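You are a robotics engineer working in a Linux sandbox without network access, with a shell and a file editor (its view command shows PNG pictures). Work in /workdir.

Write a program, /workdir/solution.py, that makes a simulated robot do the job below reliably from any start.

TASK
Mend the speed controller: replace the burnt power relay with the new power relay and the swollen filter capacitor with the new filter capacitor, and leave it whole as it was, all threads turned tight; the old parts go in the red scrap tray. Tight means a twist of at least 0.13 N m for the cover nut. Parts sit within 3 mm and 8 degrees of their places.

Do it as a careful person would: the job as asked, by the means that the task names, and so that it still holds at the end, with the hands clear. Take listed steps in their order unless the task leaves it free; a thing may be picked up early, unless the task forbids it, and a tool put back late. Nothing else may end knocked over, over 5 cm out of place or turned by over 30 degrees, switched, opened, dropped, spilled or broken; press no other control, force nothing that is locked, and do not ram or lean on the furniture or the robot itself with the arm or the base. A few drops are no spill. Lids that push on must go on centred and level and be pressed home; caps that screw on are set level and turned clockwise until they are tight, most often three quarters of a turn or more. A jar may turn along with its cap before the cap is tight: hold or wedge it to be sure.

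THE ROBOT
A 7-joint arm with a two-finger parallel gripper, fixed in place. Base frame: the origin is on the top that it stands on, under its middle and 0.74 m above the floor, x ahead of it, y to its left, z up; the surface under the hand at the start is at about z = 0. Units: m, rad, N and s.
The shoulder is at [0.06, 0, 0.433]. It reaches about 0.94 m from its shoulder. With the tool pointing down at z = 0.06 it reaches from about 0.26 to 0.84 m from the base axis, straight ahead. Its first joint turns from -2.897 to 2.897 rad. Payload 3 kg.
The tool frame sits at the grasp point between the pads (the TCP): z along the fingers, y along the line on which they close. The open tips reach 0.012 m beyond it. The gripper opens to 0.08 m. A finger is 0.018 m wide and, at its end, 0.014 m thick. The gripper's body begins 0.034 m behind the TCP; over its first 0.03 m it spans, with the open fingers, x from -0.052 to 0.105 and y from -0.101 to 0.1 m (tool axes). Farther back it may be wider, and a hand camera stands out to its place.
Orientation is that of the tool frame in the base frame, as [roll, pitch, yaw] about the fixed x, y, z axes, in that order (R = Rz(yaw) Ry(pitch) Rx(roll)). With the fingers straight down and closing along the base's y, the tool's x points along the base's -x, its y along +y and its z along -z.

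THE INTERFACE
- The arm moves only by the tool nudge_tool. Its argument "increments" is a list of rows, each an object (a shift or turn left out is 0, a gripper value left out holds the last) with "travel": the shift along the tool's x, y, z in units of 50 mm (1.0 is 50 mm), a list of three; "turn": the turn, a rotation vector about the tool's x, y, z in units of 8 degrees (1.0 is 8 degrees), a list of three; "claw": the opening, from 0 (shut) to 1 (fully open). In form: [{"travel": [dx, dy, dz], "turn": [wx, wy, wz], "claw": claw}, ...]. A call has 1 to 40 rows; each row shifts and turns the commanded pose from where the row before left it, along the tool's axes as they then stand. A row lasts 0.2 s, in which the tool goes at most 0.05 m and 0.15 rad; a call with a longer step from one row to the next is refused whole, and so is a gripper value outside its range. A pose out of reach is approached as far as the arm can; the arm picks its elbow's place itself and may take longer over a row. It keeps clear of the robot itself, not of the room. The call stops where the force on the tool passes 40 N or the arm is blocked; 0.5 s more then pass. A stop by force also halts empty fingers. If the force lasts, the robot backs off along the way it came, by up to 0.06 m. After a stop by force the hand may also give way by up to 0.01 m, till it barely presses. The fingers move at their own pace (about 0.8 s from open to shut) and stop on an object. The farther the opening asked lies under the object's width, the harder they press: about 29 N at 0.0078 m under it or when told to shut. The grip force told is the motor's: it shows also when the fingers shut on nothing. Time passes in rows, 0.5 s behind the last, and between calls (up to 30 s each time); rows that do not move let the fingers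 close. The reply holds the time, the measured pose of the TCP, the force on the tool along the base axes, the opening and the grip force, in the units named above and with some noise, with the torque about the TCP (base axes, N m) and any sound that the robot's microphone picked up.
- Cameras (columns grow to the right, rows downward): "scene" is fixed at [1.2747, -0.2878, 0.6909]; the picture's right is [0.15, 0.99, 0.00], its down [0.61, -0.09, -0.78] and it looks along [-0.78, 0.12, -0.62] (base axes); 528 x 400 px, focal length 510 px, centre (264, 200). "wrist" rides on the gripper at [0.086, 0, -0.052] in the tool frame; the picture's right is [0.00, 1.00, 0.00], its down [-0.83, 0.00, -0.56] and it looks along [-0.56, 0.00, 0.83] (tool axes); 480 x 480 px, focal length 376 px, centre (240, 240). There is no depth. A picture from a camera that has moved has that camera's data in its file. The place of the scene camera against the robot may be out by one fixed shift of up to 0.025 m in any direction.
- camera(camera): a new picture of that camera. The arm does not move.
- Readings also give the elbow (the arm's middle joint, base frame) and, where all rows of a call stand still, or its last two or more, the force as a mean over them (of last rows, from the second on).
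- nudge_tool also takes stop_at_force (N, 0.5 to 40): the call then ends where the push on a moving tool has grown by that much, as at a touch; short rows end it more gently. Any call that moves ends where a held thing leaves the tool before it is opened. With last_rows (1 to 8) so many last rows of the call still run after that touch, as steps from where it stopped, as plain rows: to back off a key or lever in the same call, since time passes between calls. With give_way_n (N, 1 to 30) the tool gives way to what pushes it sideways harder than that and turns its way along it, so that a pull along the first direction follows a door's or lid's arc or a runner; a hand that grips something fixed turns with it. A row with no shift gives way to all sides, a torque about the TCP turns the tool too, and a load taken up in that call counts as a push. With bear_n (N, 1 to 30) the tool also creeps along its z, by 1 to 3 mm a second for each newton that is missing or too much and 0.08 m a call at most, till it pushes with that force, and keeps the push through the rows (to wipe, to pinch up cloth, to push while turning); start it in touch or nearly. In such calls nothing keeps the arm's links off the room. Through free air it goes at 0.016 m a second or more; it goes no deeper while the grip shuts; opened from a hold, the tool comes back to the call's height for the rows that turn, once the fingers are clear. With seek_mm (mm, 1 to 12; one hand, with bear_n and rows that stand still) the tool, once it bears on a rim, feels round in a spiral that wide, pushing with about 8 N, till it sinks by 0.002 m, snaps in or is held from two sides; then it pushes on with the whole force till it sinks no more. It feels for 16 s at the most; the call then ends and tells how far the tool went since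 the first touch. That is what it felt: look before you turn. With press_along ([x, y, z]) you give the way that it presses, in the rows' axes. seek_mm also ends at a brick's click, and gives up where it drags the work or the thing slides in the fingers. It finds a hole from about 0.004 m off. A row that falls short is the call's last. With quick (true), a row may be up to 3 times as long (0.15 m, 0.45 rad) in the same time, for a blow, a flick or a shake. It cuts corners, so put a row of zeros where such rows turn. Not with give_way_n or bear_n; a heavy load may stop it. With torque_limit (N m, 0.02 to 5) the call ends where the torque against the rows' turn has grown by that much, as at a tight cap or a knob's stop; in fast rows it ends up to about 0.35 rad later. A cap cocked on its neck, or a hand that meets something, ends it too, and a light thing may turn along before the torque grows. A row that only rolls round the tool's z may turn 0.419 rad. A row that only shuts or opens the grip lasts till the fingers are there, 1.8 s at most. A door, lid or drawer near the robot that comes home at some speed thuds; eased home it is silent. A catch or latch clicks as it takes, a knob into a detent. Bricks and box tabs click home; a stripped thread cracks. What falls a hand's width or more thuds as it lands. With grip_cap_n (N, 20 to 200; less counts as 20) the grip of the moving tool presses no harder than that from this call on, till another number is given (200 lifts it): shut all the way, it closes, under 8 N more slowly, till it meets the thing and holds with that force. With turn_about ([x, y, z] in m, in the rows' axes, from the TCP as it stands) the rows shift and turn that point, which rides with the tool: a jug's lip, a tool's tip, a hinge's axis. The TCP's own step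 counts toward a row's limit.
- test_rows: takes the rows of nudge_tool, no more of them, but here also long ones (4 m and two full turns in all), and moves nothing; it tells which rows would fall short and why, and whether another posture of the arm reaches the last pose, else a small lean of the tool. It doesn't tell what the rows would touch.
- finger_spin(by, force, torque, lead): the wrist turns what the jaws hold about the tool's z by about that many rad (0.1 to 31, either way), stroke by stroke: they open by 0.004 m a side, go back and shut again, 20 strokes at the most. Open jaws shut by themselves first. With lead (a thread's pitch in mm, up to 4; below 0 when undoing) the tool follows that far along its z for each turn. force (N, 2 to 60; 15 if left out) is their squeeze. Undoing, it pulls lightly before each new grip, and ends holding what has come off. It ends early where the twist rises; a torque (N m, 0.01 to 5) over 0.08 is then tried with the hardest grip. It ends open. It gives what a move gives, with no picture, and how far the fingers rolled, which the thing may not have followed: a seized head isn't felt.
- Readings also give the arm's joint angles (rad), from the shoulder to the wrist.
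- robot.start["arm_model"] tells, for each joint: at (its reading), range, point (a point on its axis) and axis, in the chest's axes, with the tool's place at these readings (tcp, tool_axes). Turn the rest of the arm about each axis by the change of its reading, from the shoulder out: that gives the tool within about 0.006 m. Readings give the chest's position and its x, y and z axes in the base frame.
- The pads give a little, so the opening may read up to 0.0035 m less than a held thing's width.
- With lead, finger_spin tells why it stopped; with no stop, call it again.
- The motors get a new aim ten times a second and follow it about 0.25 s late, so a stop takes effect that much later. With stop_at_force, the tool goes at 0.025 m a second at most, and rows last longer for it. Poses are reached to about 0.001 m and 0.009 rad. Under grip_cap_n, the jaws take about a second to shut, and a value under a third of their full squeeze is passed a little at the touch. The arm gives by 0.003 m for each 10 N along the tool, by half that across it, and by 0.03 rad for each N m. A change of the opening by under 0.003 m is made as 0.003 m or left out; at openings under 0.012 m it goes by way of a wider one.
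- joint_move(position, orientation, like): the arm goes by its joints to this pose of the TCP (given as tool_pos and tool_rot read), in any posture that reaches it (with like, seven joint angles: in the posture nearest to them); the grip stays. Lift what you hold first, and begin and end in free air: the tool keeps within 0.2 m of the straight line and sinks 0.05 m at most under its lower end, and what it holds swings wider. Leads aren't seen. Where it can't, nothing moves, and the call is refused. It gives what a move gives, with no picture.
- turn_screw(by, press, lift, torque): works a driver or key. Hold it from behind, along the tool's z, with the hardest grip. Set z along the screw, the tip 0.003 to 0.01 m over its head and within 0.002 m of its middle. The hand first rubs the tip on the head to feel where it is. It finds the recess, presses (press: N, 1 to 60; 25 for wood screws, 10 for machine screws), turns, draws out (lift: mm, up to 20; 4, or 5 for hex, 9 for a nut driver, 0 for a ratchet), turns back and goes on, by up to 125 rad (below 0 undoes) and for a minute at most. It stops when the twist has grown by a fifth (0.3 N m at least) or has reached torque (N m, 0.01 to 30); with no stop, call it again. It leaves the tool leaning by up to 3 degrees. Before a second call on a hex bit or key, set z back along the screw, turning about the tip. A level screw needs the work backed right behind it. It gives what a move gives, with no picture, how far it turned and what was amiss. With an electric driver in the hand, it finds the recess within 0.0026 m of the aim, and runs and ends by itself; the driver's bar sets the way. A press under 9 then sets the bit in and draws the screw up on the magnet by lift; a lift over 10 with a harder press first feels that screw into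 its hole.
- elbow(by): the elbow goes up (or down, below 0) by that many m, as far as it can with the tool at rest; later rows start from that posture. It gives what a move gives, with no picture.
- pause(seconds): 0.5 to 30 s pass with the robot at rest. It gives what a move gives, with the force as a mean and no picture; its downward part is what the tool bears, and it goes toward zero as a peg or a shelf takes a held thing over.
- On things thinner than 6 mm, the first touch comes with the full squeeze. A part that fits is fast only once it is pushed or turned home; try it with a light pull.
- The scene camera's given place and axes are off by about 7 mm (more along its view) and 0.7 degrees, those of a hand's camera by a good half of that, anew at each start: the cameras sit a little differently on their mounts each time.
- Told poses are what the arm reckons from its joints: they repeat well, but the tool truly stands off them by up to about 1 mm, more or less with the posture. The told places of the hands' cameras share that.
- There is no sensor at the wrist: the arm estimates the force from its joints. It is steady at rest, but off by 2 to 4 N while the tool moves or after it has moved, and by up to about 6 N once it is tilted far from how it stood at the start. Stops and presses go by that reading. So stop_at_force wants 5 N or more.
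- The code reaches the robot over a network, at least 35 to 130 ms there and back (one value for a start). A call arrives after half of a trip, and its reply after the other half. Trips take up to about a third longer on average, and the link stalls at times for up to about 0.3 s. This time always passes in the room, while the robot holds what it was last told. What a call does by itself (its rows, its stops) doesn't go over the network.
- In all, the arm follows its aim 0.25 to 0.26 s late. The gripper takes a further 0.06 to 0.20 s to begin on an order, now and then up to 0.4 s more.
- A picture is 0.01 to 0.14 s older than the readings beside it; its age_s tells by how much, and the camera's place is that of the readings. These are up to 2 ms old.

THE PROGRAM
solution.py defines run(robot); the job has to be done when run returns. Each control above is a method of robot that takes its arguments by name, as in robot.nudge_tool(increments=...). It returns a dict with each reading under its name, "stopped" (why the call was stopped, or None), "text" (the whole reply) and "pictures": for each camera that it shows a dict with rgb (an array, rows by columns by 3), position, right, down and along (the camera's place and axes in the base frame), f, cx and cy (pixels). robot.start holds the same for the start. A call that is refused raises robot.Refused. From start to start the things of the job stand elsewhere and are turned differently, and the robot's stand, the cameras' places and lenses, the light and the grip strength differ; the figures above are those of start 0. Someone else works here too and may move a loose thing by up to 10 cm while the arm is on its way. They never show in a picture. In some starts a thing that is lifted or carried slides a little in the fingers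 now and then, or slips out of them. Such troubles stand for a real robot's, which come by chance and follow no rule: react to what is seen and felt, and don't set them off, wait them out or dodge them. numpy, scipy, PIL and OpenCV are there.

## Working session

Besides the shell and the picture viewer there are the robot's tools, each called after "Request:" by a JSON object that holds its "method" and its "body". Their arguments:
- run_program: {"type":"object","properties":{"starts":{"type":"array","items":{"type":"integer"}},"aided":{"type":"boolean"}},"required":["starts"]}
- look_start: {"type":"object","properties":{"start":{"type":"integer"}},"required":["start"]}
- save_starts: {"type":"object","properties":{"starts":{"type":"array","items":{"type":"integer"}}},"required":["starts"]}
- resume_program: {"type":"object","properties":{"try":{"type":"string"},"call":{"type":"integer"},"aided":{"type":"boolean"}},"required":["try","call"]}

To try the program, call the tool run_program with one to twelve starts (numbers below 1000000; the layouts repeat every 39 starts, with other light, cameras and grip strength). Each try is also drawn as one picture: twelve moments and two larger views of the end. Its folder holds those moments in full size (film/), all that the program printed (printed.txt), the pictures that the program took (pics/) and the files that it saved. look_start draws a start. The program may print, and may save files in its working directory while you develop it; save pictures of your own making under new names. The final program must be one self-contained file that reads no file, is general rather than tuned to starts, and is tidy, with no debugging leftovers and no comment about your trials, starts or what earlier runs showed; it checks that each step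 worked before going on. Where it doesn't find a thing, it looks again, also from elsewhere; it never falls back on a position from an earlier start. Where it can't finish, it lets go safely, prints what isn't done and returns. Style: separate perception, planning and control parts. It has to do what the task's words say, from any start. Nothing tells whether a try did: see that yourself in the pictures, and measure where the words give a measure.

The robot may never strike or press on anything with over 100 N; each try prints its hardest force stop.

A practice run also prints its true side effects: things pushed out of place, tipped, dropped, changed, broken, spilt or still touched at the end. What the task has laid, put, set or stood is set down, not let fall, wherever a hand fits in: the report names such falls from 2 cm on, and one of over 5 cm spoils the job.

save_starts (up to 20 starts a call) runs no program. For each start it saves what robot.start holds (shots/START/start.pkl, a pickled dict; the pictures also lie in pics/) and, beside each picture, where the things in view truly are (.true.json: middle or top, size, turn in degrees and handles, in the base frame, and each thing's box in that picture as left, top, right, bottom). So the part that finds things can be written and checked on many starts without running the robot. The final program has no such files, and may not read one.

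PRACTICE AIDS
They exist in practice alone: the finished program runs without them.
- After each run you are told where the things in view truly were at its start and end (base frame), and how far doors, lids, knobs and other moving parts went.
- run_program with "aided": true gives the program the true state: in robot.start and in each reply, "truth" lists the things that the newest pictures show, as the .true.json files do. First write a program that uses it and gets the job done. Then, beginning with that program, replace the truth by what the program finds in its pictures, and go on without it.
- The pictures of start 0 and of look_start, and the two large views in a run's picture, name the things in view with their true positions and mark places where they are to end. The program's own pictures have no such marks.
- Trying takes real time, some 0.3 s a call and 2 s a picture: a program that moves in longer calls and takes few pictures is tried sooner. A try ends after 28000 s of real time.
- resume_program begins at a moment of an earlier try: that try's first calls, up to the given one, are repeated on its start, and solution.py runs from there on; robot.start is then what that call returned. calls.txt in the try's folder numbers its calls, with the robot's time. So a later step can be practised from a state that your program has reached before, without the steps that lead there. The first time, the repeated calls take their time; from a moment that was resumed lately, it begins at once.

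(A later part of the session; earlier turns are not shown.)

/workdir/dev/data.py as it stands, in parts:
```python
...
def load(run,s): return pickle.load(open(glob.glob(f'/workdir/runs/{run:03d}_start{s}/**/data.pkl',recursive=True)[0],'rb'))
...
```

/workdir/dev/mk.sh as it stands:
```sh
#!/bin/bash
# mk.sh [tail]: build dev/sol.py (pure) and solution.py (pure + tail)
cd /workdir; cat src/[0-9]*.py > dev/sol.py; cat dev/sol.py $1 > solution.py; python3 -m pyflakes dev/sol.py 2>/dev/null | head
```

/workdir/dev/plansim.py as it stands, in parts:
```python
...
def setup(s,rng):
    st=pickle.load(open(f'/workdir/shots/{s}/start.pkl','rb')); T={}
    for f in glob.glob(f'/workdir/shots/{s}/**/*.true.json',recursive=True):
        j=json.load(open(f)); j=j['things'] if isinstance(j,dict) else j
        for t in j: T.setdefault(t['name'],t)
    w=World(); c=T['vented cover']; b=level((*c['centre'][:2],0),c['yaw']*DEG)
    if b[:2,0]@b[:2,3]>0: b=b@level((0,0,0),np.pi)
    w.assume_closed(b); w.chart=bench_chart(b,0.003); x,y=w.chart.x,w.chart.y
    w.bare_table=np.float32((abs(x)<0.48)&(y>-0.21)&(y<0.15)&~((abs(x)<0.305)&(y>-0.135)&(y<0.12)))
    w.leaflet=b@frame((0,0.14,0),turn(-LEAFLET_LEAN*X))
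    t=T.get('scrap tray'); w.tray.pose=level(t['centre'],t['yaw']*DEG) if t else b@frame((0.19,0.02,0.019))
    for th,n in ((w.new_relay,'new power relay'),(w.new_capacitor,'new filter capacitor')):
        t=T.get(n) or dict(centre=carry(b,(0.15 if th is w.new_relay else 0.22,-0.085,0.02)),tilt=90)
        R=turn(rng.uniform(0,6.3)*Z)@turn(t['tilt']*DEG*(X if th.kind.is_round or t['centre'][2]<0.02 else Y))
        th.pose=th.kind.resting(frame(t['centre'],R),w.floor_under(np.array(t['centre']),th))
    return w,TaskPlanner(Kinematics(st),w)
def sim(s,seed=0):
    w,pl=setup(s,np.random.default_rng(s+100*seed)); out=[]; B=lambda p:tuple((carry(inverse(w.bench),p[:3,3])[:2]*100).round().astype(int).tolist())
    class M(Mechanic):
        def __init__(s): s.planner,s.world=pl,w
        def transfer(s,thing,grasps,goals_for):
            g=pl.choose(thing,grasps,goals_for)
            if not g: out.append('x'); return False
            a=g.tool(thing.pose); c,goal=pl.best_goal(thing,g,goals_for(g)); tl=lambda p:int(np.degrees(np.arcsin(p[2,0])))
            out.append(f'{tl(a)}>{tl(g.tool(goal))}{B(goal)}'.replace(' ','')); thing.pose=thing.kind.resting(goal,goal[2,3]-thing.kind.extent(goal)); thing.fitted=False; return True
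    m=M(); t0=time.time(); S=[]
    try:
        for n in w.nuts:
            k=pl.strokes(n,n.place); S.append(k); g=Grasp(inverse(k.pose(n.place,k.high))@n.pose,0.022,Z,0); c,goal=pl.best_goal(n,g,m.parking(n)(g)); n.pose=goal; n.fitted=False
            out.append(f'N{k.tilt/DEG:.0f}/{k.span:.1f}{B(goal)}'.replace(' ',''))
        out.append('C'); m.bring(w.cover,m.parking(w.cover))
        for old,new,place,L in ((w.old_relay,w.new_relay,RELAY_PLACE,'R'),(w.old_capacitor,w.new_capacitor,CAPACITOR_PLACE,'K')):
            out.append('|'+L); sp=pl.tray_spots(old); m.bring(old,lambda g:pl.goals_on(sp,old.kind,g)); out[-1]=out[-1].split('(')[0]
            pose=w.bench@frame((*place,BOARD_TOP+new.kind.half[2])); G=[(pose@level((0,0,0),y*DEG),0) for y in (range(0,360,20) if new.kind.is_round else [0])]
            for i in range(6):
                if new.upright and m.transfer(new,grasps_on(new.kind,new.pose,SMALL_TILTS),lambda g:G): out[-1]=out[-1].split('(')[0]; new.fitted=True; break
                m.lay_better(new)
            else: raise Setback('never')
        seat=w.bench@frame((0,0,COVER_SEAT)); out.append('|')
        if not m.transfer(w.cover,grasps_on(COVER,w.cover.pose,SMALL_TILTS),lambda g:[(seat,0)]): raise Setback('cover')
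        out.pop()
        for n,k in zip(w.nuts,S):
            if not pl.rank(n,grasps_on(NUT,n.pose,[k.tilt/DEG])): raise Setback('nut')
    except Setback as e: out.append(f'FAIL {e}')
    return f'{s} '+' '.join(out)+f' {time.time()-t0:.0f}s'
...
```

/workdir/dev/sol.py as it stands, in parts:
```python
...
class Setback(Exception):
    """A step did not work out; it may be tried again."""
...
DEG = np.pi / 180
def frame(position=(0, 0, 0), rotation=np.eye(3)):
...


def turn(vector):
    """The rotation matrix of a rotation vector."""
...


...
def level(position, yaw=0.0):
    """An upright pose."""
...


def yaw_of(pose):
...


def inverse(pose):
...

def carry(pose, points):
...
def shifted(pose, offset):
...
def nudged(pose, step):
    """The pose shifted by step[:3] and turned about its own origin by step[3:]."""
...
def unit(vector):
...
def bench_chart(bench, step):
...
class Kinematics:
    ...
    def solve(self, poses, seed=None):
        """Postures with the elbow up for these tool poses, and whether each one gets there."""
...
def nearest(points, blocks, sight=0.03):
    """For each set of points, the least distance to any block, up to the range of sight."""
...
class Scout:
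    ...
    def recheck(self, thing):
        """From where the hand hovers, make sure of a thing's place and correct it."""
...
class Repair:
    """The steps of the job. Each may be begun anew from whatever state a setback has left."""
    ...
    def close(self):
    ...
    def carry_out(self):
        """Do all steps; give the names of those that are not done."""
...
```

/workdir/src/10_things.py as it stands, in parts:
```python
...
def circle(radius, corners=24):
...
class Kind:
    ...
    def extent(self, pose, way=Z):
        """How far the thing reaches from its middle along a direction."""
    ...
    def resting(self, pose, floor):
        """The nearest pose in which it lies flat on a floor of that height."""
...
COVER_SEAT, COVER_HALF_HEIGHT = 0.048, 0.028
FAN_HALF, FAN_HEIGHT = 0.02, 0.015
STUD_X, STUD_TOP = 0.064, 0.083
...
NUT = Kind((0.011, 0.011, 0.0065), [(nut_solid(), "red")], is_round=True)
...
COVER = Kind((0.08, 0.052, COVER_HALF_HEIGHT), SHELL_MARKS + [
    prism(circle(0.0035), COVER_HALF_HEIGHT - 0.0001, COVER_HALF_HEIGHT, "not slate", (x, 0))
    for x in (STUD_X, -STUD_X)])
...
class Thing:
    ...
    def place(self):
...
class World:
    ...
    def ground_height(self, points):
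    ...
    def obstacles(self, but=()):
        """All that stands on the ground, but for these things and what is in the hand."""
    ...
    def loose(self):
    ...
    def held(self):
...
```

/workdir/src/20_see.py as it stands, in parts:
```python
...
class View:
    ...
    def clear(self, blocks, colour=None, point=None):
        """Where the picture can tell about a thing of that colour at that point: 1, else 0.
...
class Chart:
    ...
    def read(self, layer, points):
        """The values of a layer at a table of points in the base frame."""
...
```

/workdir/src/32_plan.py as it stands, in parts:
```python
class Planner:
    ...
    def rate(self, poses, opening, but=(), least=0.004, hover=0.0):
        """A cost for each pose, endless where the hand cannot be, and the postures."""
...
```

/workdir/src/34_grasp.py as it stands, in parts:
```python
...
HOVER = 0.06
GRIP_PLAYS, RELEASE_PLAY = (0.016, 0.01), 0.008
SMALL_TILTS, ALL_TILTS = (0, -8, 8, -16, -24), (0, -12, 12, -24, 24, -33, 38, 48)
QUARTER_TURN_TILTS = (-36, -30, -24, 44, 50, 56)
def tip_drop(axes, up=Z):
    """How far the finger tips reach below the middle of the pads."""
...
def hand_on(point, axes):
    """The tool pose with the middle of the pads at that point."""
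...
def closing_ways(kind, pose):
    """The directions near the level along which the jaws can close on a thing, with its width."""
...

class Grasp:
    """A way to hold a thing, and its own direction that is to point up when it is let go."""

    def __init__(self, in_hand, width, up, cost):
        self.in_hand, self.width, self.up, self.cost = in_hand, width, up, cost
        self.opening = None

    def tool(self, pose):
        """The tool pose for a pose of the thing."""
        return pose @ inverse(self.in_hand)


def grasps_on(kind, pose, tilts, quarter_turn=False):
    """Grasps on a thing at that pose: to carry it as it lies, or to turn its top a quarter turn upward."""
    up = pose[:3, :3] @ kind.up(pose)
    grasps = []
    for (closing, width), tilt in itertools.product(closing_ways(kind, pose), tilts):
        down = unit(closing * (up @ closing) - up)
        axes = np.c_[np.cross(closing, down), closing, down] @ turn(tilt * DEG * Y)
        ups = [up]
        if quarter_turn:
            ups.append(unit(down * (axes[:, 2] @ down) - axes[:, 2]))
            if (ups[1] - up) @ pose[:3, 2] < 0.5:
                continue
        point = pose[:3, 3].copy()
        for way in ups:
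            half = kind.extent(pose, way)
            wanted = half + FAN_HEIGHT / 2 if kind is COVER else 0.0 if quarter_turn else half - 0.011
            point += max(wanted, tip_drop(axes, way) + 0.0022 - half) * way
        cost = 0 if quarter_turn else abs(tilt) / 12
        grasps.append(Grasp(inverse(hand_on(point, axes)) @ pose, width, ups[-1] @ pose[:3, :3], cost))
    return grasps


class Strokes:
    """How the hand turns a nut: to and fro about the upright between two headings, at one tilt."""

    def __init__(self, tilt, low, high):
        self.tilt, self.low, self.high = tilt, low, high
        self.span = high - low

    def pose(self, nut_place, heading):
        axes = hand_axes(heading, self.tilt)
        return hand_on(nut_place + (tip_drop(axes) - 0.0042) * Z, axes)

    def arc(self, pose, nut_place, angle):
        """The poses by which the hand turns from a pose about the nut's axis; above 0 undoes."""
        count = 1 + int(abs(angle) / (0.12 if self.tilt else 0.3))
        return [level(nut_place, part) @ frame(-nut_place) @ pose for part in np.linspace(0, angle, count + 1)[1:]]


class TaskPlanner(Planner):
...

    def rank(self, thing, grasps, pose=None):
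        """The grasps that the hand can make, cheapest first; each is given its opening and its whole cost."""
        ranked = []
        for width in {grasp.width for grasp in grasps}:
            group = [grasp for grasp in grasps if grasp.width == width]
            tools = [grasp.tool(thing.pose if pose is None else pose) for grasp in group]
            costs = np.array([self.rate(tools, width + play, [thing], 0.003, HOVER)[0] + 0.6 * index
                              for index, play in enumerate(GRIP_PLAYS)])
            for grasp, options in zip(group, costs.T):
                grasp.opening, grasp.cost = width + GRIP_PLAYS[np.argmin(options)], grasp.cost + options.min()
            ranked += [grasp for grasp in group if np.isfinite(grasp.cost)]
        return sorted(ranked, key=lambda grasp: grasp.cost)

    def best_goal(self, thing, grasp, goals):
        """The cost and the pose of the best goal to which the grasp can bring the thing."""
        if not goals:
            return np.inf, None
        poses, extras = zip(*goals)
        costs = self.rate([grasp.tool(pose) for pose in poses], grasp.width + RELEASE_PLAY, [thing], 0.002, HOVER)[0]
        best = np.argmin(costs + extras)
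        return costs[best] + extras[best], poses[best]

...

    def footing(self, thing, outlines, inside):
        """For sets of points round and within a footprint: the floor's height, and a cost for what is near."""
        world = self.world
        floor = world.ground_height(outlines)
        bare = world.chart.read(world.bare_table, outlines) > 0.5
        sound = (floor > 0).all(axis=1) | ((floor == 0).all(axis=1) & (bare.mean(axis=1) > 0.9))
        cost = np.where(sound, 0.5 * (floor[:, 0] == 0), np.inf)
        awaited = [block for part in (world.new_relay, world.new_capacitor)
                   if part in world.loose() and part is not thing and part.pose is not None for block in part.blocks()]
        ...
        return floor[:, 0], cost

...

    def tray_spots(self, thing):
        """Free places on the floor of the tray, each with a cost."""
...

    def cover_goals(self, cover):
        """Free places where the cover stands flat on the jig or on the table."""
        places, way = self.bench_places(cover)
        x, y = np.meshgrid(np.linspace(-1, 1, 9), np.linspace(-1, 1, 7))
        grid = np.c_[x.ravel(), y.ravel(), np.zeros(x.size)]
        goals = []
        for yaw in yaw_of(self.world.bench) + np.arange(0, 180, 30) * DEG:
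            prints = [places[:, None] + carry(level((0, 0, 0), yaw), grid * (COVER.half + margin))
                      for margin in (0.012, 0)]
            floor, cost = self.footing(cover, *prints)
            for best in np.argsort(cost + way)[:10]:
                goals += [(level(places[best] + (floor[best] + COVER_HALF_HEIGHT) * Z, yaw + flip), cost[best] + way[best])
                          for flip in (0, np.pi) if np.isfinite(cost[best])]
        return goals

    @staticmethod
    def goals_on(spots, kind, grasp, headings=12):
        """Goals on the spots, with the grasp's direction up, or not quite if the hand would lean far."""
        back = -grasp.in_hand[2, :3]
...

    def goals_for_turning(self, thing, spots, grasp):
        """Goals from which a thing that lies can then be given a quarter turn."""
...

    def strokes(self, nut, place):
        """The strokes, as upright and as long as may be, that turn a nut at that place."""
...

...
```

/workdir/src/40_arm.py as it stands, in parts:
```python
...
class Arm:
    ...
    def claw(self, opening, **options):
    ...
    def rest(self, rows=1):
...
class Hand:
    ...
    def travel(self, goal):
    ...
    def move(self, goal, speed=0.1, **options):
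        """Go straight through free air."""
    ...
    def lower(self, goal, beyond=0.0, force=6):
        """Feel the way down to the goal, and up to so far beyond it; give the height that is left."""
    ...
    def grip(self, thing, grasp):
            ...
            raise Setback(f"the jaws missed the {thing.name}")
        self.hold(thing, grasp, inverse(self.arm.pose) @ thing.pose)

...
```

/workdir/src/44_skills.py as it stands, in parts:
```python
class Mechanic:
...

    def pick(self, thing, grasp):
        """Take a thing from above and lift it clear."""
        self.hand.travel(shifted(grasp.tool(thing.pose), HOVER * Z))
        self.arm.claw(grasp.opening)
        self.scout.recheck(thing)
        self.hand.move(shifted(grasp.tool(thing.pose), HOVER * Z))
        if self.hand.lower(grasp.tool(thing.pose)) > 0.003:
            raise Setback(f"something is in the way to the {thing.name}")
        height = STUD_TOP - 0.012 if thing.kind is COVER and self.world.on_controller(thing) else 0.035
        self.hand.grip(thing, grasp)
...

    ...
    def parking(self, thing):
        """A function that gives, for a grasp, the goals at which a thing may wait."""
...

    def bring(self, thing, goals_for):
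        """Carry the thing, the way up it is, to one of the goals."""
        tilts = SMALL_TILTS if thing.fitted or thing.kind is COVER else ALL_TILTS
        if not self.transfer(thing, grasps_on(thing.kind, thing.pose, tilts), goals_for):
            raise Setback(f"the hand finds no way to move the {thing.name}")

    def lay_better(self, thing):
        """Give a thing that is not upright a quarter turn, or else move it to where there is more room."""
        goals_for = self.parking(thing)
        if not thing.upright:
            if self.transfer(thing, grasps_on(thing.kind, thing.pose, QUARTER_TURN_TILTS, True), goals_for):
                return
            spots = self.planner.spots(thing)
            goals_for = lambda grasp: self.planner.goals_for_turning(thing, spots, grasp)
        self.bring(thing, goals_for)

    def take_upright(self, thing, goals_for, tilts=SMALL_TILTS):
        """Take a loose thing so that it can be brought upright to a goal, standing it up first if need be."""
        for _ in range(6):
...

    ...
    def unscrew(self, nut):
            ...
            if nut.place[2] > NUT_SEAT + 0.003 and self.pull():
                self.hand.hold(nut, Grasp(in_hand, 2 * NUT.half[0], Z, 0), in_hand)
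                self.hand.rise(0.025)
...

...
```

```bash
cd /workdir && python3 - <<'E'
p='src/34_grasp.py'; s=open(p).read()
a=s.index('    def footing('); b=s.index('    def tray_spots')
s=s[:a]+'''    def footing(self, outlines):
        """For sets of points round a footprint, the height of the floor; NaN unless it is flat and bare."""
        floor = self.world.ground_height(outlines)
        bare = (self.world.chart.read(self.world.bare_table, outlines) > 0.5).mean(axis=1) > 0.9
        return np.where((floor > 0).all(axis=1) | ((floor == 0).all(axis=1) & bare), floor[:, 0], np.nan)

    def crowding(self, thing, footprints, wanted):
        """A cost for how near other things stand to each footprint.

        The wanted distances are those to low things, to tall things and to the parts still to be fetched.
        """
        world = self.world
        blocks = world.obstacles([thing])
        awaited = [block for part in (world.new_relay, world.new_capacitor)
                   if part in world.loose() and part is not thing and part.pose is not None for block in part.blocks()]
        cost = 0
        for group, distance in zip((blocks, [block for block in blocks if block.top > 0.045], awaited), wanted):
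            room = nearest(footprints + 0.015 * Z, group, distance)
            cost += np.where(room > 0.012, 3 * (1 - room / distance) ** 2, np.inf)
        return cost

    def bench_places(self, thing, step):
        """Places on a grid over the bench, with a cost for the way there and for an awkward reach."""
        places = bench_chart(self.world.bench, step).points.reshape(-1, 3)
        reach = np.hypot(places[:, 0] - self.kinematics.points[1, 0], places[:, 1])
        cost = 3 * np.linalg.norm(places - thing.place, axis=1) + 15 * np.maximum(0, np.abs(reach - 0.54) - 0.14)
        return places[reach < 0.86], cost[reach < 0.86]

    def spots(self, thing, count=8):
        """Free places for a small thing, well apart from each other, each with a cost."""
        places, cost = self.bench_places(thing, 0.02)
        outlines, footprints = (places[:, None] + np.c_[circle(radius, 12), np.zeros(12)] for radius in (0.03, 0.018))
        floor = self.footing(outlines)
        cost += np.where(np.isnan(floor), np.inf, floor == 0) + self.crowding(thing, footprints, (0.05, 0.1, 0.1))
        spots = []
        while len(spots) < count and np.isfinite(cost.min()):
            best = np.argmin(cost)
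            spots.append((places[best] + floor[best] * Z, cost[best]))
            cost[np.linalg.norm(places - places[best], axis=1) < 0.05] = np.inf
        return spots

'''+s[b:]
a=s.index('    def cover_goals('); b=s.index('    @staticmethod\n    def goals_on')
s=s[:a]+'''    def cover_goals(self, cover):
        """Free places where the cover stands flat on the jig or on the table."""
        places, way = self.bench_places(cover, 0.01)
        x, y = np.meshgrid(np.linspace(-1, 1, 9), np.linspace(-1, 1, 7))
        grid = np.c_[x.ravel(), y.ravel(), np.zeros(x.size)]
        goals = []
        for yaw in yaw_of(self.world.bench) + np.array([0, 90, 20, 70, -20, -70]) * DEG:
            outline, footprint = (carry(level((0, 0, 0), yaw), grid * (COVER.half + margin)) for margin in (0.006, 0))
            floor = self.footing(places[:, None] + outline)
            flat = np.nonzero(~np.isnan(floor))[0]
            cost = way[flat] + self.crowding(cover, places[flat, None] + footprint, (0.03, 0.04, 0.12))
            for rank in range(0, min(np.isfinite(cost).sum(), 120), 6):
                best = np.argsort(cost)[rank]
                middle = places[flat[best]] + (floor[flat[best]] + COVER_HALF_HEIGHT) * Z
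                goals += [(level(middle, yaw + flip), cost[best]) for flip in (0, np.pi)]
        return goals

'''+s[b:]
open(p,'w').write(s)
E
dev/mk.sh; export OMP_NUM_THREADS=1; timeout 550 python3 dev/plansim.py $(seq 0 38)
```

```text
0 N0/3.6(6,-17) N0/3.6(14,-9) C 0>0(38,-13) |R 0>0 x x FAIL the hand finds no way to move the new relay 3s
1 N0/3.6(14,-9) N-8/1.4(14,-17) C 0>0(40,-5) |R 0>0 x x FAIL the hand finds no way to move the new relay 3s
2 N0/3.6(14,-9) N0/3.6(12,-17) C 0>0(42,-10) |R 0>0 x 12>12(4,-17) -29>47(4,-17) 0>0 |K 0>0 -29>53(24,-9) 0>0 | 9s
3 N0/3.6(12,-17) N0/3.6(32,-17) C -8>-8(40,-13) |R 0>0 x 12>12(4,-17) -29>47(4,-17) 0>0 |K 0>0 43>-33(14,-9) 0>0 | 8s
4 N0/3.6(6,-17) N0/3.6(-2,-17) C 0>0(39,9) |R 0>0 x 0>0(-10,-17) -29>53(-14,-9) 0>0 |K 0>0 49>-32(18,-9) 0>0 | 9s
5 N0/3.6(14,7) N0/3.6(4,-17) C 0>0(38,-13) |R 0>0 x 0>0(12,-9) 49>-32(12,-9) 0>0 |K 0>0 x 0>0(14,-9) 49>-32(14,-9) 0>0 | 16s
6 N0/3.6(18,-17) N0/3.6(10,-17) C 0>0(37,-13) |R 0>0 -29>52(12,-9) 0>0 |K 0>0 43>-33(20,-9) 0>0 | 6s
7 N0/3.6(26,-9) N0/3.6(10,-17) C 0>0(37,-9) |R 0>0 x 0>0(2,-17) -29>47(2,-17) 0>0 |K 0>0 -23>53(18,-9) 0>0 | 11s
8 N0/3.6(34,-1) N-14/1.6(16,-17) C 0>0(42,-11) |R -8>-8 x 0>0(14,-9) 43>-33(14,-9) 7>7 |K 0>0 x 0>0(18,-9) -29>53(22,-9) 0>0 | 14s
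9 N0/3.6(34,-1) N-14/1.6(36,-9) C 0>0(42,-1) |R 8>8 -29>52(14,-9) -7>-7 |K 0>0 x x FAIL the hand finds no way to move the new capacitor 3s
10 N0/3.6(26,-9) N0/3.6(8,-17) C 0>0(36,-10) |R 0>0 x 11>11(12,-9) 49>-32(16,-17) 0>0 |K 0>0 x x FAIL the hand finds no way to move the new capacitor 6s
11 N0/3.6(16,-17) N0/3.6(28,-17) C 0>0(-16,2) |R 0>0 43>-33(4,-17) 0>0 |K 0>0 0>0 | 4s
12 N0/3.6(16,-17) N-8/1.4(24,-17) C 0>0(38,-13) |R 0>0 x 12>12(14,-9) -29>46(14,-9) 0>0 |K 0>0 x 0>0(22,-9) -29>47(22,-9) 0>0 | 13s
13 N0/3.6(14,-17) N-20/1.6(28,-17) C 0>0(38,-2) |R 8>8 x 0>0(22,-17) -29>47(22,-17) 7>7 |K 0>0 0>0 | 9s
14 N0/3.6(6,-17) N0/3.6(-2,-17) C -8>-8(-19,-7) |R 0>0 x x FAIL the hand finds no way to move the new relay 2s
15 N0/3.6(6,-17) N0/3.6(-4,-17) C -8>-8(36,-13) |R 0>0 x 0>0(-14,-9) -29>53(-14,-9) 0>0 |K 0>0 x 0>0(18,-9) -29>53(18,-9) 0>0 | 14s
16 N0/3.6(6,-17) N0/3.6(-2,-17) C 0>0(36,-13) |R 0>0 x x FAIL the hand finds no way to move the new relay 2s
17 N0/3.6(-4,-17) N0/3.6(-16,5) C 0>0(-19,-5) |R 0>0 -23>53(12,-9) 0>0 |K 0>0 x 0>0(12,-9) 49>-32(12,-9) 0>0 | 13s
18 N0/3.6(14,-9) N-8/1.4(14,-17) C 0>0(39,-4) |R 0>0 x 12>12(28,-17) -29>47(28,-17) 0>0 |K 0>0 x 0>0(22,-9) 49>-32(22,-9) 0>0 | 17s
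19 N0/3.6(18,-9) N0/3.6(-6,-17) C 0>0(39,9) |R 0>0 x 0>0(2,-17) -29>53(12,-9) 0>0 |K 0>0 x 0>0(26,-9) -29>53(26,-9) 0>0 | 17s
20 N0/3.6(6,-17) N0/3.6(-2,-17) C 0>0(-16,2) |R 0>0 x x FAIL the hand finds no way to move the new relay 2s
21 N0/3.6(26,7) N-14/1.6(14,-9) C 0>0(37,0) |R -8>-8 x x FAIL the hand finds no way to move the new relay 3s
22 N0/3.6(34,-1) N0/3.6(36,-9) C 0>0(42,-1) |R 0>0 x 0>0(8,-17) -29>47(12,-9) 0>0 |K 0>0 -29>53(12,-9) 0>0 | 11s
23 N0/3.6(26,-3) N-8/1.4(34,1) C 0>0(38,-12) |R 0>0 x x FAIL the hand finds no way to move the new relay 2s
24 N0/3.6(14,-17) N-8/1.8(28,-17) C 0>0(38,-4) |R 0>0 x x FAIL the hand finds no way to move the new relay 2s
25 N0/3.6(6,-17) N0/3.6(14,-17) C 0>0(36,-13) |R 0>0 x 12>12(12,-9) -23>53(12,-9) 0>0 |K 0>0 0>0 | 8s
26 N0/3.6(14,-9) N0/3.6(4,-17) C 0>0(39,-13) |R 0>0 x 0>0(12,-17) -29>47(12,-17) 0>0 |K 0>0 -29>52(22,-9) 0>0 | 9s
27 N0/3.6(6,-17) N0/3.6(-6,-17) C 0>0(-22,0) |R 0>0 x 0>0(0,-17) -29>53(-4,-9) 0>0 |K 0>0 -29>53(18,-9) 0>0 | 8s
28 N0/3.6(16,-9) N-8/2.6(34,-1) C 0>0(40,-13) |R 0>0 x 0>0(12,-17) -29>53(10,-9) 0>0 |K 0>0 x 0>0(24,-9) -29>47(24,-9) 0>0 | 13s
29 N0/3.6(34,-1) N0/3.6(34,-9) C 0>0(42,-5) |R 0>0 x 0>0(12,-9) -29>47(12,-9) 0>0 |K 0>0 -30>53(26,-9) 0>0 | 7s
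30 N0/3.6(14,-9) N0/3.6(6,-17) C 0>0(40,-13) |R 0>0 x 0>0(14,-17) -29>47(14,-17) 0>0 |K 0>0 -29>52(24,-9) 0>0 | 8s
31 N0/3.6(16,-7) N0/3.6(4,-17) C 0>0(40,-13) |R 0>0 x 0>0(16,-17) -29>53(10,-9) 0>0 |K 0>0 -23>53(24,-9) 0>0 | 9s
32 N0/3.6(6,-17) N0/3.6(26,-7) C 0>0(36,-12) |R 0>0 x 0>0(8,-9) -29>53(12,-9) 0>0 |K 0>0 49>-32(18,-9) 0>0 | 13s
33 N0/3.6(6,-17) N0/3.6(14,-9) C 0>0(36,-12) |R 0>0 x x FAIL the hand finds no way to move the new relay 4s
34 N0/3.6(6,-17) N0/3.6(26,-9) C 0>0(36,-12) |R 0>0 x x FAIL the hand finds no way to move the new relay 2s
35 N0/3.6(14,-9) N0/3.6(10,-17) C 0>0(41,-12) |R 0>0 x x FAIL the hand finds no way to move the new relay 2s
36 N0/3.6(26,-7) N-8/2.0(18,-7) C 0>0(37,0) |R 0>0 x 0>0(12,-9) -23>53(12,-9) 0>0 |K 0>0 -23>53(12,-9) 0>0 | 10s
37 N0/3.6(6,-17) N0/3.6(-2,-17) C 0>0(-16,2) |R 0>0 49>-32(14,-9) 0>0 |K 0>0 43>-33(22,-9) 0>0 | 6s
38 N0/3.6(6,-17) N0/3.6(-2,-17) C 0>0(-16,2) |R 0>0 43>-33(14,-9) 0>0 |K 0>0 -29>53(24,-9) 0>0 | 6s
```

```bash
cd /workdir && python3 - <<'E'
p='dev/plansim.py'; s=open(p).read()
s=s.replace("if not g: out.append('x'); return False","if not g: r=pl.rank(thing,grasps); out.append(f'x{len(r)}/{len(goals_for(r[0])) if r else 0}'); return False")
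s=s.replace("R=turn(rng.uniform(0,6.3)*Z)@","R=turn((rng.uniform(0,6.3) if seed else t.get('yaw',0)*DEG)*Z)@")
open(p,'w').write(s)
E
export OMP_NUM_THREADS=1; timeout 550 python3 dev/plansim.py 0 1 9 10 14 16 20 21 23 24 33 34 35; grep -h -A12 '"new power relay"' shots/34/pics/*scene.true.json | tr -d ' \n' | head -c 600
```

```text
{"time_s":0.0,"things":[{"name":"ventedcover","centre":[0.633,-0.301,0.055],"size":[0.16,0.104,0.07],"yaw":135.0,"tilt":0,"foot_top_z":[0.02,0.091],"box":[181,213,263,299]},{"name":"covernut","centre":[0.678,-0.346,0.083],"size":[0.022,0.022,0.013],"yaw":135.0,"tilt":0,"foot_top_z":[0.076,0.089],"box":[197,261,208,272]},{"name":"covernut","centre":[0.588,-0.255,0.083],"size":[0.022,0.022,0.013],"yaw":135.0,"tilt":0,"foot_top_z":[0.076,0.089],"box":[236,222,246,232]},{"name":"newpowerrelay","centre":[0.566,-0.219,0.018],"size":[0.028,0.02,0.028],"yaw":-144.0,"tilt":90,"foot_top_z":[0.008,0.028]multiprocessing.pool.RemoteTraceback: 
"""
Traceback (most recent call last):
  File "/workdir/dev/plansim.py", line 20, in sim
    w,pl=setup(s,np.random.default_rng(s+100*seed)); out=[]; B=lambda p:tuple((carry(inverse(w.bench),p[:3,3])[:2]*100).round().astype(int).tolist())
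         ~~~~~^^^^^^^^^^^^^^^^^^^^^^^^^^^^^^^^^^^^^
  File "/workdir/dev/plansim.py", line 16, in setup
    R=turn((rng.uniform(0,6.3) if seed else t.get('yaw',0)*DEG)*Z)@turn(t['tilt']*DEG*(X if th.kind.is_round or t['centre'][2]<0.02 else Y))
                                  ^^^^
NameError: name 'seed' is not defined
"""

The above exception was the direct cause of the following exception:

Traceback (most recent call last):
  File "/workdir/dev/plansim.py", line 51, in <module>
    for r in p.imap(sim,map(int,sys.argv[1:])): print(r,flush=True)
             ~~~~~~^^^^^^^^^^^^^^^^^^^^^^^^^^^
NameError: name 'seed' is not defined
```

```bash
cd /workdir && python3 - <<'E'
p='dev/plansim.py'; s=open(p).read()
s=s.replace("R=turn((rng.uniform(0,6.3) if seed else t.get('yaw',0)*DEG)*Z)@","R=turn((rng.integers(2)*np.pi+t.get('yaw',0)*DEG)*Z)@")
open(p,'w').write(s)
E
export OMP_NUM_THREADS=1; timeout 550 python3 dev/plansim.py 0 1 9 10 14 16 20 21 23 24 33 34 35
```

```text
0 N0/3.6(6,-17) N0/3.6(14,-9) C 0>0(38,-13) |R 0>0 x0/0 x1/2 FAIL the hand finds no way to move the new relay 4s
1 N0/3.6(14,-9) N-8/1.4(14,-17) C 0>0(40,-5) |R 0>0 x0/0 x0/0 FAIL the hand finds no way to move the new relay 3s
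9 N0/3.6(34,-1) N-14/1.6(36,-9) C 0>0(42,-1) |R 8>8 -30>53(14,-9) -7>-8 |K 0>0 x0/0 0>0(24,-9) -30>53(24,-9) 0>0 | 7s
10 N0/3.6(26,-9) N0/3.6(8,-17) C 0>0(36,-10) |R 0>0 x0/0 x0/0 FAIL the hand finds no way to move the new relay 3s
14 N0/3.6(6,-17) N0/3.6(-2,-17) C -8>-8(-19,-7) |R 0>0 x0/0 0>0(26,-9) -29>53(26,-9) 0>0 |K 0>0 -29>53(18,-9) 0>0 | 11s
16 N0/3.6(6,-17) N0/3.6(-2,-17) C 0>0(36,-13) |R 0>0 -23>53(12,-9) 0>0 |K 0>0 -29>53(14,-9) 0>0 | 5s
20 N0/3.6(6,-17) N0/3.6(-2,-17) C 0>0(-16,2) |R 0>0 x0/0 x0/0 FAIL the hand finds no way to move the new relay 2s
21 N0/3.6(26,7) N-14/1.6(14,-9) C 0>0(37,0) |R -8>-8 x0/0 x0/0 FAIL the hand finds no way to move the new relay 3s
23 N0/3.6(26,-3) N-8/1.4(34,1) C 0>0(38,-12) |R 0>0 x0/0 0>0(12,-17) -29>46(12,-17) 0>0 |K 0>0 -29>53(20,-9) 0>0 | 9s
24 N0/3.6(14,-17) N-8/1.8(30,-17) C 0>0(38,-4) |R 0>0 x0/0 x0/0 FAIL the hand finds no way to move the new relay 2s
33 N0/3.6(6,-17) N0/3.6(14,-9) C 0>0(36,-12) |R 0>0 x0/0 x4/1 FAIL the hand finds no way to move the new relay 6s
34 N0/3.6(6,-17) N0/3.6(28,-17) C 0>0(37,-12) |R 0>0 x0/0 0>0(12,-9) 49>-32(14,-17) 0>0 |K 0>0 x0/0 0>0(18,-9) -29>53(18,-9) 0>0 | 13s
35 N0/3.6(14,-9) N0/3.6(10,-17) C 0>0(41,-12) |R 0>0 x0/0 x0/0 FAIL the hand finds no way to move the new relay 2s
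```

```bash
cd /workdir && python3 - <<'E'
p='src/34_grasp.py'; s=open(p).read()
a=s.index('class Grasp:'); b=s.index('class Strokes')
s=s[:a]+'''class Grasp:
    """A way to hold a thing, and its own direction that is to point up when it is let go.

    The jaws may come down askew; they then turn the thing straight as they close.
    """

    def __init__(self, in_hand, width, up, cost=0.0, askew=0.0, span=None):
        self.in_hand, self.width, self.up, self.cost = in_hand, width, up, cost
        self.askew, self.span = askew, span or width
        self.opening = None

    def tool(self, pose):
        """The tool pose for a pose of the held thing."""
        return pose @ inverse(self.in_hand)

    def straightened(self, pose):
        return nudged(pose, np.r_[0, 0, 0, self.askew * Z])

    def approach(self, pose):
        """The tool pose at which the jaws close on the thing where it lies."""
        return self.tool(self.straightened(pose))


def grasps_on(kind, pose, tilts, quarter_turn=False, askews=(0,), raises=(0,)):
    """Grasps on a thing at that pose: to carry it as it lies, or to turn its top a quarter turn upward."""
    up = pose[:3, :3] @ kind.up(pose)
    if kind.is_round and abs(pose[2, 2]) > 0.7:
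        askews = (0,)
    grasps = []
    for (closing, width), tilt in itertools.product(closing_ways(kind, pose), tilts):
        down = unit(closing * (up @ closing) - up)
        axes = np.c_[np.cross(closing, down), closing, down] @ turn(tilt * DEG * Y)
        ups = [up]
        if quarter_turn:
            ups.append(unit(down * (axes[:, 2] @ down) - axes[:, 2]))
            if (ups[1] - up) @ pose[:3, 2] < 0.5:
                continue
        point = pose[:3, 3].copy()
        for way in ups:
            half = kind.extent(pose, way)
            wanted = half + FAN_HEIGHT / 2 if kind is COVER else 0.0 if quarter_turn else half - 0.011
            point += max(wanted, tip_drop(axes, way) + 0.0022 - half) * way
        for askew, extra in itertools.product(askews, raises):
            if extra == 0 or (point - pose[:3, 3]) @ up + extra - tip_drop(axes, up) < kind.extent(pose, up) - 0.009:
                cost = (0 if quarter_turn else abs(tilt) / 12) + abs(askew) / 12 + extra / 0.004
                span = 2 * kind.extent(pose, turn(askew * DEG * Z) @ closing) if askew else width
                grasps.append(Grasp(inverse(hand_on(point + extra * up, axes)) @ pose, width,
                                    ups[-1] @ pose[:3, :3], cost, askew * DEG, span))
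    return grasps


'''+s[b:]
a=s.index('    def rank('); b=s.index('    def best_goal')
s=s[:a]+'''    def rank(self, thing, grasps):
        """The grasps that the hand can make, cheapest first; each is given its opening and its whole cost."""
        ranked = []
        for span in {round(grasp.span, 3) for grasp in grasps}:
            group = [grasp for grasp in grasps if round(grasp.span, 3) == span]
            tools = [grasp.approach(thing.pose) for grasp in group]
            costs = np.array([self.rate(tools, span + play, [thing], 0.003, HOVER)[0] + 0.6 * index
                              for index, play in enumerate(GRIP_PLAYS)])
            for grasp, options in zip(group, costs.T):
                grasp.opening, grasp.cost = span + GRIP_PLAYS[np.argmin(options)], grasp.cost + options.min()
            ranked += [grasp for grasp in group if np.isfinite(grasp.cost)]
        return sorted(ranked, key=lambda grasp: grasp.cost)

'''+s[b:]
a=s.index('    def goals_for_turning'); b=s.index('    def strokes(')
s=s[:a]+'''    def goals_for_turning(self, thing):
        """Goals from which a thing that is not upright can then be given a quarter turn."""
        kind = thing.kind
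        flat = kind.resting(frame(rotation=thing.pose[:3, :3]), 0.0)
        goals = [(level(place, yaw) @ flat, cost) for place, cost in self.spots(thing, 10)
                 for yaw in np.arange(0, 360, 24) * DEG]
        grasps = grasps_on(kind, flat, (-33, 50), quarter_turn=True)[:4]
        if not goals:
            return []
        following = np.min([self.rate([grasp.tool(pose) for pose, _ in goals], grasp.width + 0.03, [thing], 0.003)[0]
                            for grasp in grasps], axis=0)
        return [(pose, cost + min(more, 20)) for (pose, cost), more in zip(goals, following)]

'''+s[b:]
open(p,'w').write(s)

p='src/44_skills.py'; s=open(p).read()
a=s.index('    def pick('); b=s.index('        height = STUD_TOP')
s=s[:a]+'''    def pick(self, thing, grasp):
        """Take a thing from above and lift it clear."""
        self.hand.travel(shifted(grasp.approach(thing.pose), HOVER * Z))
        self.arm.claw(grasp.opening)
        self.scout.recheck(thing)
        self.hand.move(shifted(grasp.approach(thing.pose), HOVER * Z))
        if self.hand.lower(grasp.approach(thing.pose)) > 0.003:
            raise Setback(f"something is in the way to the {thing.name}")
'''+s[b:]
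a=s.index('    def bring('); b=s.index('    def take_upright')
s=s[:a]+'''    def bring(self, thing, goals_for):
        """Carry the thing, the way up it is, to one of the goals."""
        kind, pose = thing.kind, thing.pose
        if self.transfer(thing, grasps_on(kind, pose, SMALL_TILTS), goals_for):
            return
        awkward = grasps_on(kind, pose, ALL_TILTS, askews=(0, 14, -14, 28, -28), raises=(0, 0.004, 0.008))
        if thing.fitted or kind is COVER or not self.transfer(thing, awkward, goals_for):
            raise Setback(f"the hand finds no way to move the {thing.name}")

    def lay_better(self, thing):
        """Give a thing that is not upright a quarter turn, or else move it to where there is more room."""
        if thing.upright:
            self.bring(thing, self.parking(thing))
        elif not self.transfer(thing, grasps_on(thing.kind, thing.pose, QUARTER_TURN_TILTS, True), self.parking(thing)):
            goals = self.planner.goals_for_turning(thing)
            self.bring(thing, lambda grasp: goals)

'''+s[b:]
s=s.replace("Grasp(in_hand, 2 * NUT.half[0], Z, 0)","Grasp(in_hand, 2 * NUT.half[0], Z)")
open(p,'w').write(s)
p='src/40_arm.py'; s=open(p).read()
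s=s.replace("inverse(self.arm.pose) @ thing.pose)","inverse(self.arm.pose) @ grasp.straightened(thing.pose))")
open(p,'w').write(s)
p='dev/plansim.py'; s=open(p).read()
s=s.replace("a=g.tool(thing.pose);","a=g.approach(thing.pose); out.append(f'a{g.askew/DEG:.0f}') if g.askew else 0;")
s=s.replace("def sim(s,seed=0):\n    w,pl=setup(s,np.random.default_rng(s+100*seed))","def sim(s):\n    w,pl=setup(s%39,np.random.default_rng(s))")
open(p,'w').write(s)
E
dev/mk.sh; export OMP_NUM_THREADS=1; timeout 570 python3 dev/plansim.py $(seq 0 77) > tmp/ps.txt; grep FAIL tmp/ps.txt; grep -c . tmp/ps.txt; grep " a" tmp/ps.txt | head -8; awk '{print NF}' tmp/ps.txt | sort -n | uniq -c
```

```text
35 N0/3.6(14,-9) N0/3.6(10,-17) C 0>0(41,-12) |R 0>0 x0/0 x0/0 x0/0 FAIL the hand finds no way to move the new relay 3s
74 N0/3.6(14,-9) N0/3.6(10,-17) C 0>0(41,-12) |R 0>0 x0/0 x0/0 x0/0 FAIL the hand finds no way to move the new relay 3s
78
1 N0/3.6(14,-9) N-8/1.4(14,-17) C 0>0(40,-5) |R 0>0 x0/0 x0/0 a14 0>0(6,-17) -29>47(6,-17) 0>0 |K 0>0 -29>53(24,-9) 0>0 | 9s
10 N0/3.6(26,-9) N0/3.6(8,-17) C 0>0(36,-10) |R 0>0 x0/0 x0/0 a14 11>11(12,-9) 49>-33(16,-17) 0>0 |K 0>0 x0/0 0>0(18,-9) -29>53(18,-9) 0>0 | 11s
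11 N0/3.6(16,-17) N0/3.6(30,-17) C 0>0(-16,2) |R 0>0 x0/0 x0/0 a28 0>0(12,-9) 49>-32(8,-17) 0>0 |K 0>0 0>0 | 8s
12 N0/3.6(16,-17) N-8/1.4(24,-17) C 0>0(38,-13) |R 0>0 x0/0 x0/0 a28 12>12(14,-9) -29>47(14,-9) 0>0 |K 0>0 x0/0 0>0(16,-9) 49>-32(16,-9) 0>0 | 10s
20 N0/3.6(6,-17) N0/3.6(-2,-17) C 0>0(-16,2) |R 0>0 x0/0 x0/0 a-28 0>0(12,-9) 49>-32(12,-9) 0>0 |K 0>0 -23>53(20,-9) 0>0 | 9s
21 N0/3.6(26,7) N-14/1.6(14,-9) C 0>0(37,0) |R -8>-8 x0/0 x0/0 a-28 0>0(30,-17) 43>-33(30,-17) x14/1 0>0(30,-17) 8>8 |K 0>0 44>-33(24,-17) 0>0 | 11s
25 N0/3.6(6,-17) N0/3.6(14,-17) C 0>0(36,-13) |R 0>0 x0/0 x0/0 a14 0>0(12,-9) 43>-33(12,-9) 0>0 |K 0>0 0>0 | 7s
40 N0/3.6(14,-9) N-8/1.4(14,-17) C 0>0(40,-5) |R 0>0 x0/0 x0/0 a14 0>0(8,-9) 43>-32(6,-17) 0>0 |K 0>0 -29>53(24,-9) 0>0 | 9s
      8 15
      2 16
     38 17
      4 18
     18 19
      6 21
      2 22
```

```bash
cd /workdir && cat > tmp/f.py <<'E'
import sys; sys.path.insert(0,'dev')
from plansim import *
np.set_printoptions(precision=3,suppress=True,linewidth=170)
s=35
w,pl=setup(s,np.random.default_rng(s)); th=w.new_relay; w.cover.pose=None; w.nuts[0].pose=w.nuts[1].pose=w.old_relay.pose=None
print(inverse(w.bench)@th.pose, np.hypot(th.place[0]-0.06,th.place[1]), carry(inverse(w.bench),(0.06,0,0)))
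G=grasps_on(th.kind,th.pose,(0,-6,6,-12,12,-18,18,-24,24,-33,38,48),askews=(0,14,-14,28,-28),raises=(0,0.004,0.008))
T=np.array([g.approach(th.pose) for g in G]); q,good=pl.kinematics.solve(T); room=pl.room(T,q,0.045,[th])
for i in sorted(np.nonzero(good)[0],key=lambda i:-room[i])[:8]:
    L=inverse(w.bench)@T[i]; print(round(room[i],4),G[i].askew/DEG,round(np.degrees(np.arcsin(L[2,0]))),L[:3,3],L[:3,1],q[i].round(2))
E
python3 tmp/f.py
```

```text
[[-0.208 -0.     0.978 -0.124]
 [ 0.978 -0.     0.208 -0.011]
 [ 0.     1.     0.     0.018]
 [ 0.     0.     0.     1.   ]] 0.8148404751851739 [0.668 0.177 0.   ]
0.0107 -14.0 -18 [-0.122 -0.011  0.032] [-0.035 -0.999 -0.   ] [ 1.03  1.43 -0.01  0.86 -0.15  0.55  0.4 ]
0.0079 -14.0 -18 [-0.122 -0.011  0.028] [-0.035 -0.999 -0.   ] [ 1.03  1.45 -0.01  0.84 -0.15  0.56  0.4 ]
0.0045 -28.0 18 [-0.123 -0.012  0.028] [0.276 0.961 0.   ] [ 1.04  1.48 -0.01  0.76 -0.25  0.64 -2.42]
0.0045 -28.0 -18 [-0.123 -0.012  0.028] [-0.276 -0.961 -0.   ] [ 1.04  1.48 -0.01  0.76 -0.25  0.64  0.72]
0.0045 -28.0 18 [-0.123 -0.012  0.032] [0.276 0.961 0.   ] [ 1.04  1.46 -0.01  0.79 -0.25  0.64 -2.42]
0.0045 -28.0 -18 [-0.123 -0.012  0.032] [-0.276 -0.961 -0.   ] [ 1.04  1.46 -0.01  0.79 -0.25  0.64  0.72]
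0.0041 -28.0 18 [-0.123 -0.012  0.024] [0.276 0.961 0.   ] [ 1.04  1.5  -0.01  0.74 -0.25  0.65 -2.42]
0.0039 -14.0 -18 [-0.122 -0.011  0.024] [-0.035 -0.999 -0.   ] [ 1.03  1.46 -0.01  0.82 -0.15  0.56  0.39]
```

```bash
cd /workdir && sed -i 's/^SMALL_TILTS, ALL_TILTS = .*/SMALL_TILTS, ALL_TILTS = (0, -8, 8, -16, -24), (0, -6, 6, -12, 12, -18, 18, -24, 24, -32, 32, 40, 48)/' src/34_grasp.py && cat > dev/trace.py <<'E'


# ---- development tail ----
import pickle,os,sys,time,traceback,copy,builtins
RESUME=None
STOP_AFTER=None
_L=open('log.txt','w',buffering=1); _S=dict(calls=0,clock=0,truth={},depth=0,snaps=[],rep=None,last=None)
np.set_printoptions(precision=1,suppress=True,linewidth=200)
def log(*a): builtins.print(f"{_S['calls']:4d} {_S['clock']:6.1f} "+'  '*_S['depth']+' '.join(str(x) for x in a),file=_L)
def print(*a):
    log('PRINT',*a); _S['np']=_S.get('np',0)+1
    if 'Not done' in str(a[0]) or 'mended' in str(a[0]): builtins.print(str(a[0])[:60],f"{_S['clock']:.0f}s setbacks {_S['np']-1}")
NAMES={'cover':'vented cover','first nut':'cover nut','second nut':'cover nut','burnt relay':'burnt power relay','swollen capacitor':'swollen filter capacitor','new relay':'new power relay','new capacitor':'new filter capacitor','scrap tray':'scrap tray'}
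class Spy:
    def __init__(s,r): s.r=r; s.start=r.start; s.Refused=r.Refused
    def __getattr__(s,n):
        def f(**k):
            rep=getattr(s.r,n)(**k); _S['calls']+=1; _S['clock']=rep.get('clock',_S['clock'])
            if n=='camera': _S['truth']=rep.get('truth') or []
            else:
                _S['last']=rep
                if rep['stopped'] or rep.get('heard') or 'short' in rep['text']: log('!',n,(rep['stopped'] or '')[:70],rep.get('heard') or '','SHORT '+rep['text'][:200] if 'short' in rep['text'] else '','F',rep['wrist_force'],'z',rep['tool_pos'][2],'o',rep['opening'])
            return rep
        return f
def B(p):
    w=_S['rep'].world
    if p is None: return 'None'
    if w.bench is None: return str(p[:3,3]*1000)
    l=inverse(w.bench)@p; return f'{l[:3,3]*1000} up{np.degrees(np.arccos(np.clip(l[2,2],-1,1))):.0f} yaw{yaw_of(l)/DEG:.0f}'
def err(th,pose=None):
    pose=pose if pose is not None else (th.pose if th.in_hand is None else _S['rep'].hand.arm.pose@th.in_hand)
    if pose is None: return f'{th.name} LOST'
    c=[t for t in _S['truth'] if t['name']==NAMES[th.name]]
    if not c: return f'{th.name} {B(pose)}'
    p=pose[:3,3]+(0.007*pose[:3,2] if th.kind is COVER else 0); t=min(c,key=lambda t:np.linalg.norm(p-t['centre']))
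    return f"{th.name} {B(pose)} err{(p-t['centre'])*1000} t{t['tilt']}"
def wrap(cls,name,after=None):
    f=getattr(cls,name)
    def g(self,*a,**k):
        log(name,*[x.name for x in a if isinstance(x,Thing)]); _S['depth']+=1
        try:
            r=f(self,*a,**k)
            if after: log('=',after(self,r,*a,**k))
            return r
        finally: _S['depth']-=1
    setattr(cls,name,g)
def post(cls,name,after):
    f=getattr(cls,name)
    def g(self,*a,**k):
        r=f(self,*a,**k); t=after(self,r,*a,**k)
        if t: log(name,t)
        return r
    setattr(cls,name,g)
def _snap(s,v):
    w=s.world; _S['snaps'].append(dict(call=_S['calls'],by=[f.name for f in traceback.extract_stack() if f.name not in ('g','<lambda>')][-7:-1],tool=s.arm.pose,opening=s.arm.opening,truth=_S['truth'],cast=s.cast,corr=s.correction,blind=np.packbits(v.blind),
        world={t.name:(t.pose,t.in_hand,t.fitted) for t in w.things},bench=w.bench,leaflet=w.leaflet))
post(Scout,'snap',_snap)
post(Study,'matched',lambda s,r,p:_S.update(m=round(r,2)))
for n in ('pick','put_down','lay_better','let_go','plug_in','refit_cover','unscrew','start_nut','tighten','take_upright'): wrap(Mechanic,n)
wrap(Scout,'find_bench',lambda s,r:f"{s.correction[:3,3]*1000} m{_S['m']} cast {s.cast.round(2).tolist()}")
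post(Scout,'take_stock',lambda s,r,v:' | '.join(err(t) for t in s.world.loose()))
wrap(Scout,'inspect',lambda s,r,t:err(t))
post(Scout,'recheck',lambda s,r,t:f"{err(t)} m{_S['m']}")
post(Scout,'measure_load',lambda s,r:(lambda t:f"{t.in_hand[:3,3]*1000} pitch{np.degrees(np.arctan2(t.in_hand[0,2],-t.in_hand[2,2])):.1f} m{r:.2f} {err(t)}")(s.world.held()))
post(Scout,'measure_fixture',lambda s,r,k,p,*a:f"{B(r)} moved {None if r is None else (r-p)[:3,3]*1000} m{_S['m']}")
post(Hand,'lower',lambda s,r,g,*a,**k:f"left {r*1000:.1f} off{(s.arm.pose-g)[:2,3]*1000} F{s.arm.force}")
post(Hand,'grip',lambda s,r,t,g:f"o{s.arm.opening} f{_S['last']['finger_force']} tilt{np.degrees(np.arcsin(s.arm.pose[2,0])):.0f} askew{g.askew/DEG:.0f} planned{g.in_hand[:3,3]*1000}")
post(Hand,'release',lambda s,r:f"{B(s.arm.pose)}")
post(Mechanic,'mean_twist',lambda s,r,*a:f"{r:.3f}")
post(Mechanic,'pull',lambda s,r:f"{r}")
post(Mechanic,'stroke',lambda s,r,k,p,a,b:f"{b:.1f} off{(s.arm.pose-s.arm.aim)[:3,3]*1000} F{s.arm.force} T{s.arm.twist} o{s.arm.opening}")
post(TaskPlanner,'strokes',lambda s,r,*a:f"tilt{r.tilt/DEG:.0f} span{r.span:.1f}")
_ls=lettering_side
def lettering_side(r,v):
    x=_ls(r,v); log('lettering',round(float(x),4)); return x
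_attempt=Repair.attempt
def attempt(self,name,step):
    arm=self.hand.arm; r=arm.robot; arm.robot=None; pickle.dump(self,open(f"state{_S['calls']}.pkl",'wb')) if False else pickle.dump(dict(things={t.name:(t.pose,t.in_hand,t.fitted) for t in self.world.things},w={k:getattr(self.world,k) for k in ('bench','leaflet','bare_table')},cast=self.scout.cast,corr=self.scout.correction,mount=self.scout.told_mount,aim=arm.aim,step=name,start=_S['start']),open(f"state{_S['calls']}.pkl",'wb')); arm.robot=r
    log('STEP',name); _S['depth']=1
    try: ok=_attempt(self,name,step)
    finally: _S['depth']=0; pickle.dump(_S['snaps'],open('snaps.pkl','wb'))
    if name==STOP_AFTER: raise SystemExit
    return ok
Repair.attempt=attempt
def run(robot):
    spy=Spy(robot); st=None
    if RESUME:
        import glob
        st=pickle.load(open(f'/workdir/runs/{RESUME[0]}/state{RESUME[1]}.pkl','rb')); _S['calls']=RESUME[1]; spy.start=st['start']
    _S['start']=spy.start
    rep=_S['rep']=Repair(spy)
    if st:
        for t in rep.world.things: t.pose,t.in_hand,t.fitted=st['things'][t.name]
        for k,v in st['w'].items(): setattr(rep.world,k,v)
        rep.world.chart=bench_chart(rep.world.bench,0.003); rep.scout.cast,rep.scout.correction=st['cast'],st['corr']; rep.hand.arm.aim=st['aim']; rep.hand.arm.rest()
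        steps=rep.steps(); steps=steps[[n for n,_ in steps].index(st['step']):]; rep.steps=lambda:steps
    try:
        left=rep.carry_out()
        if left: rep.attempt('let go',rep.mechanic.let_go)
        print("Not done: " + "; ".join(left) if left else "The controller is mended.")
    except SystemExit: pass
    except Exception: log(traceback.format_exc()); builtins.print('CRASH',traceback.format_exc()[-300:])
E
dev/mk.sh dev/trace.py; python3 - <<'E'
import pickle,glob,json
d=pickle.load(open(glob.glob('/workdir/runs/019_start0/data.pkl')[0],'rb')); print({t['name'] for x in d for t in x['truth']})
E
grep -oh "'[a-z ]*\(relay\|capacitor\)'" runs/0*/printed.txt | sort | uniq -c
```

```text
{'cover nut', 'speed controller base', 'repair jig', 'vented cover', 'cloth tray', 'scrap tray', 'new power relay', 'speed controller leaflet', 'red scrap tray', 'yellow bench cloth', 'new filter capacitor'}
      4 'burnt power relay'
      1 'new filter capacitor'
     14 'new power relay'
      1 'swollen filter capacitor'
```

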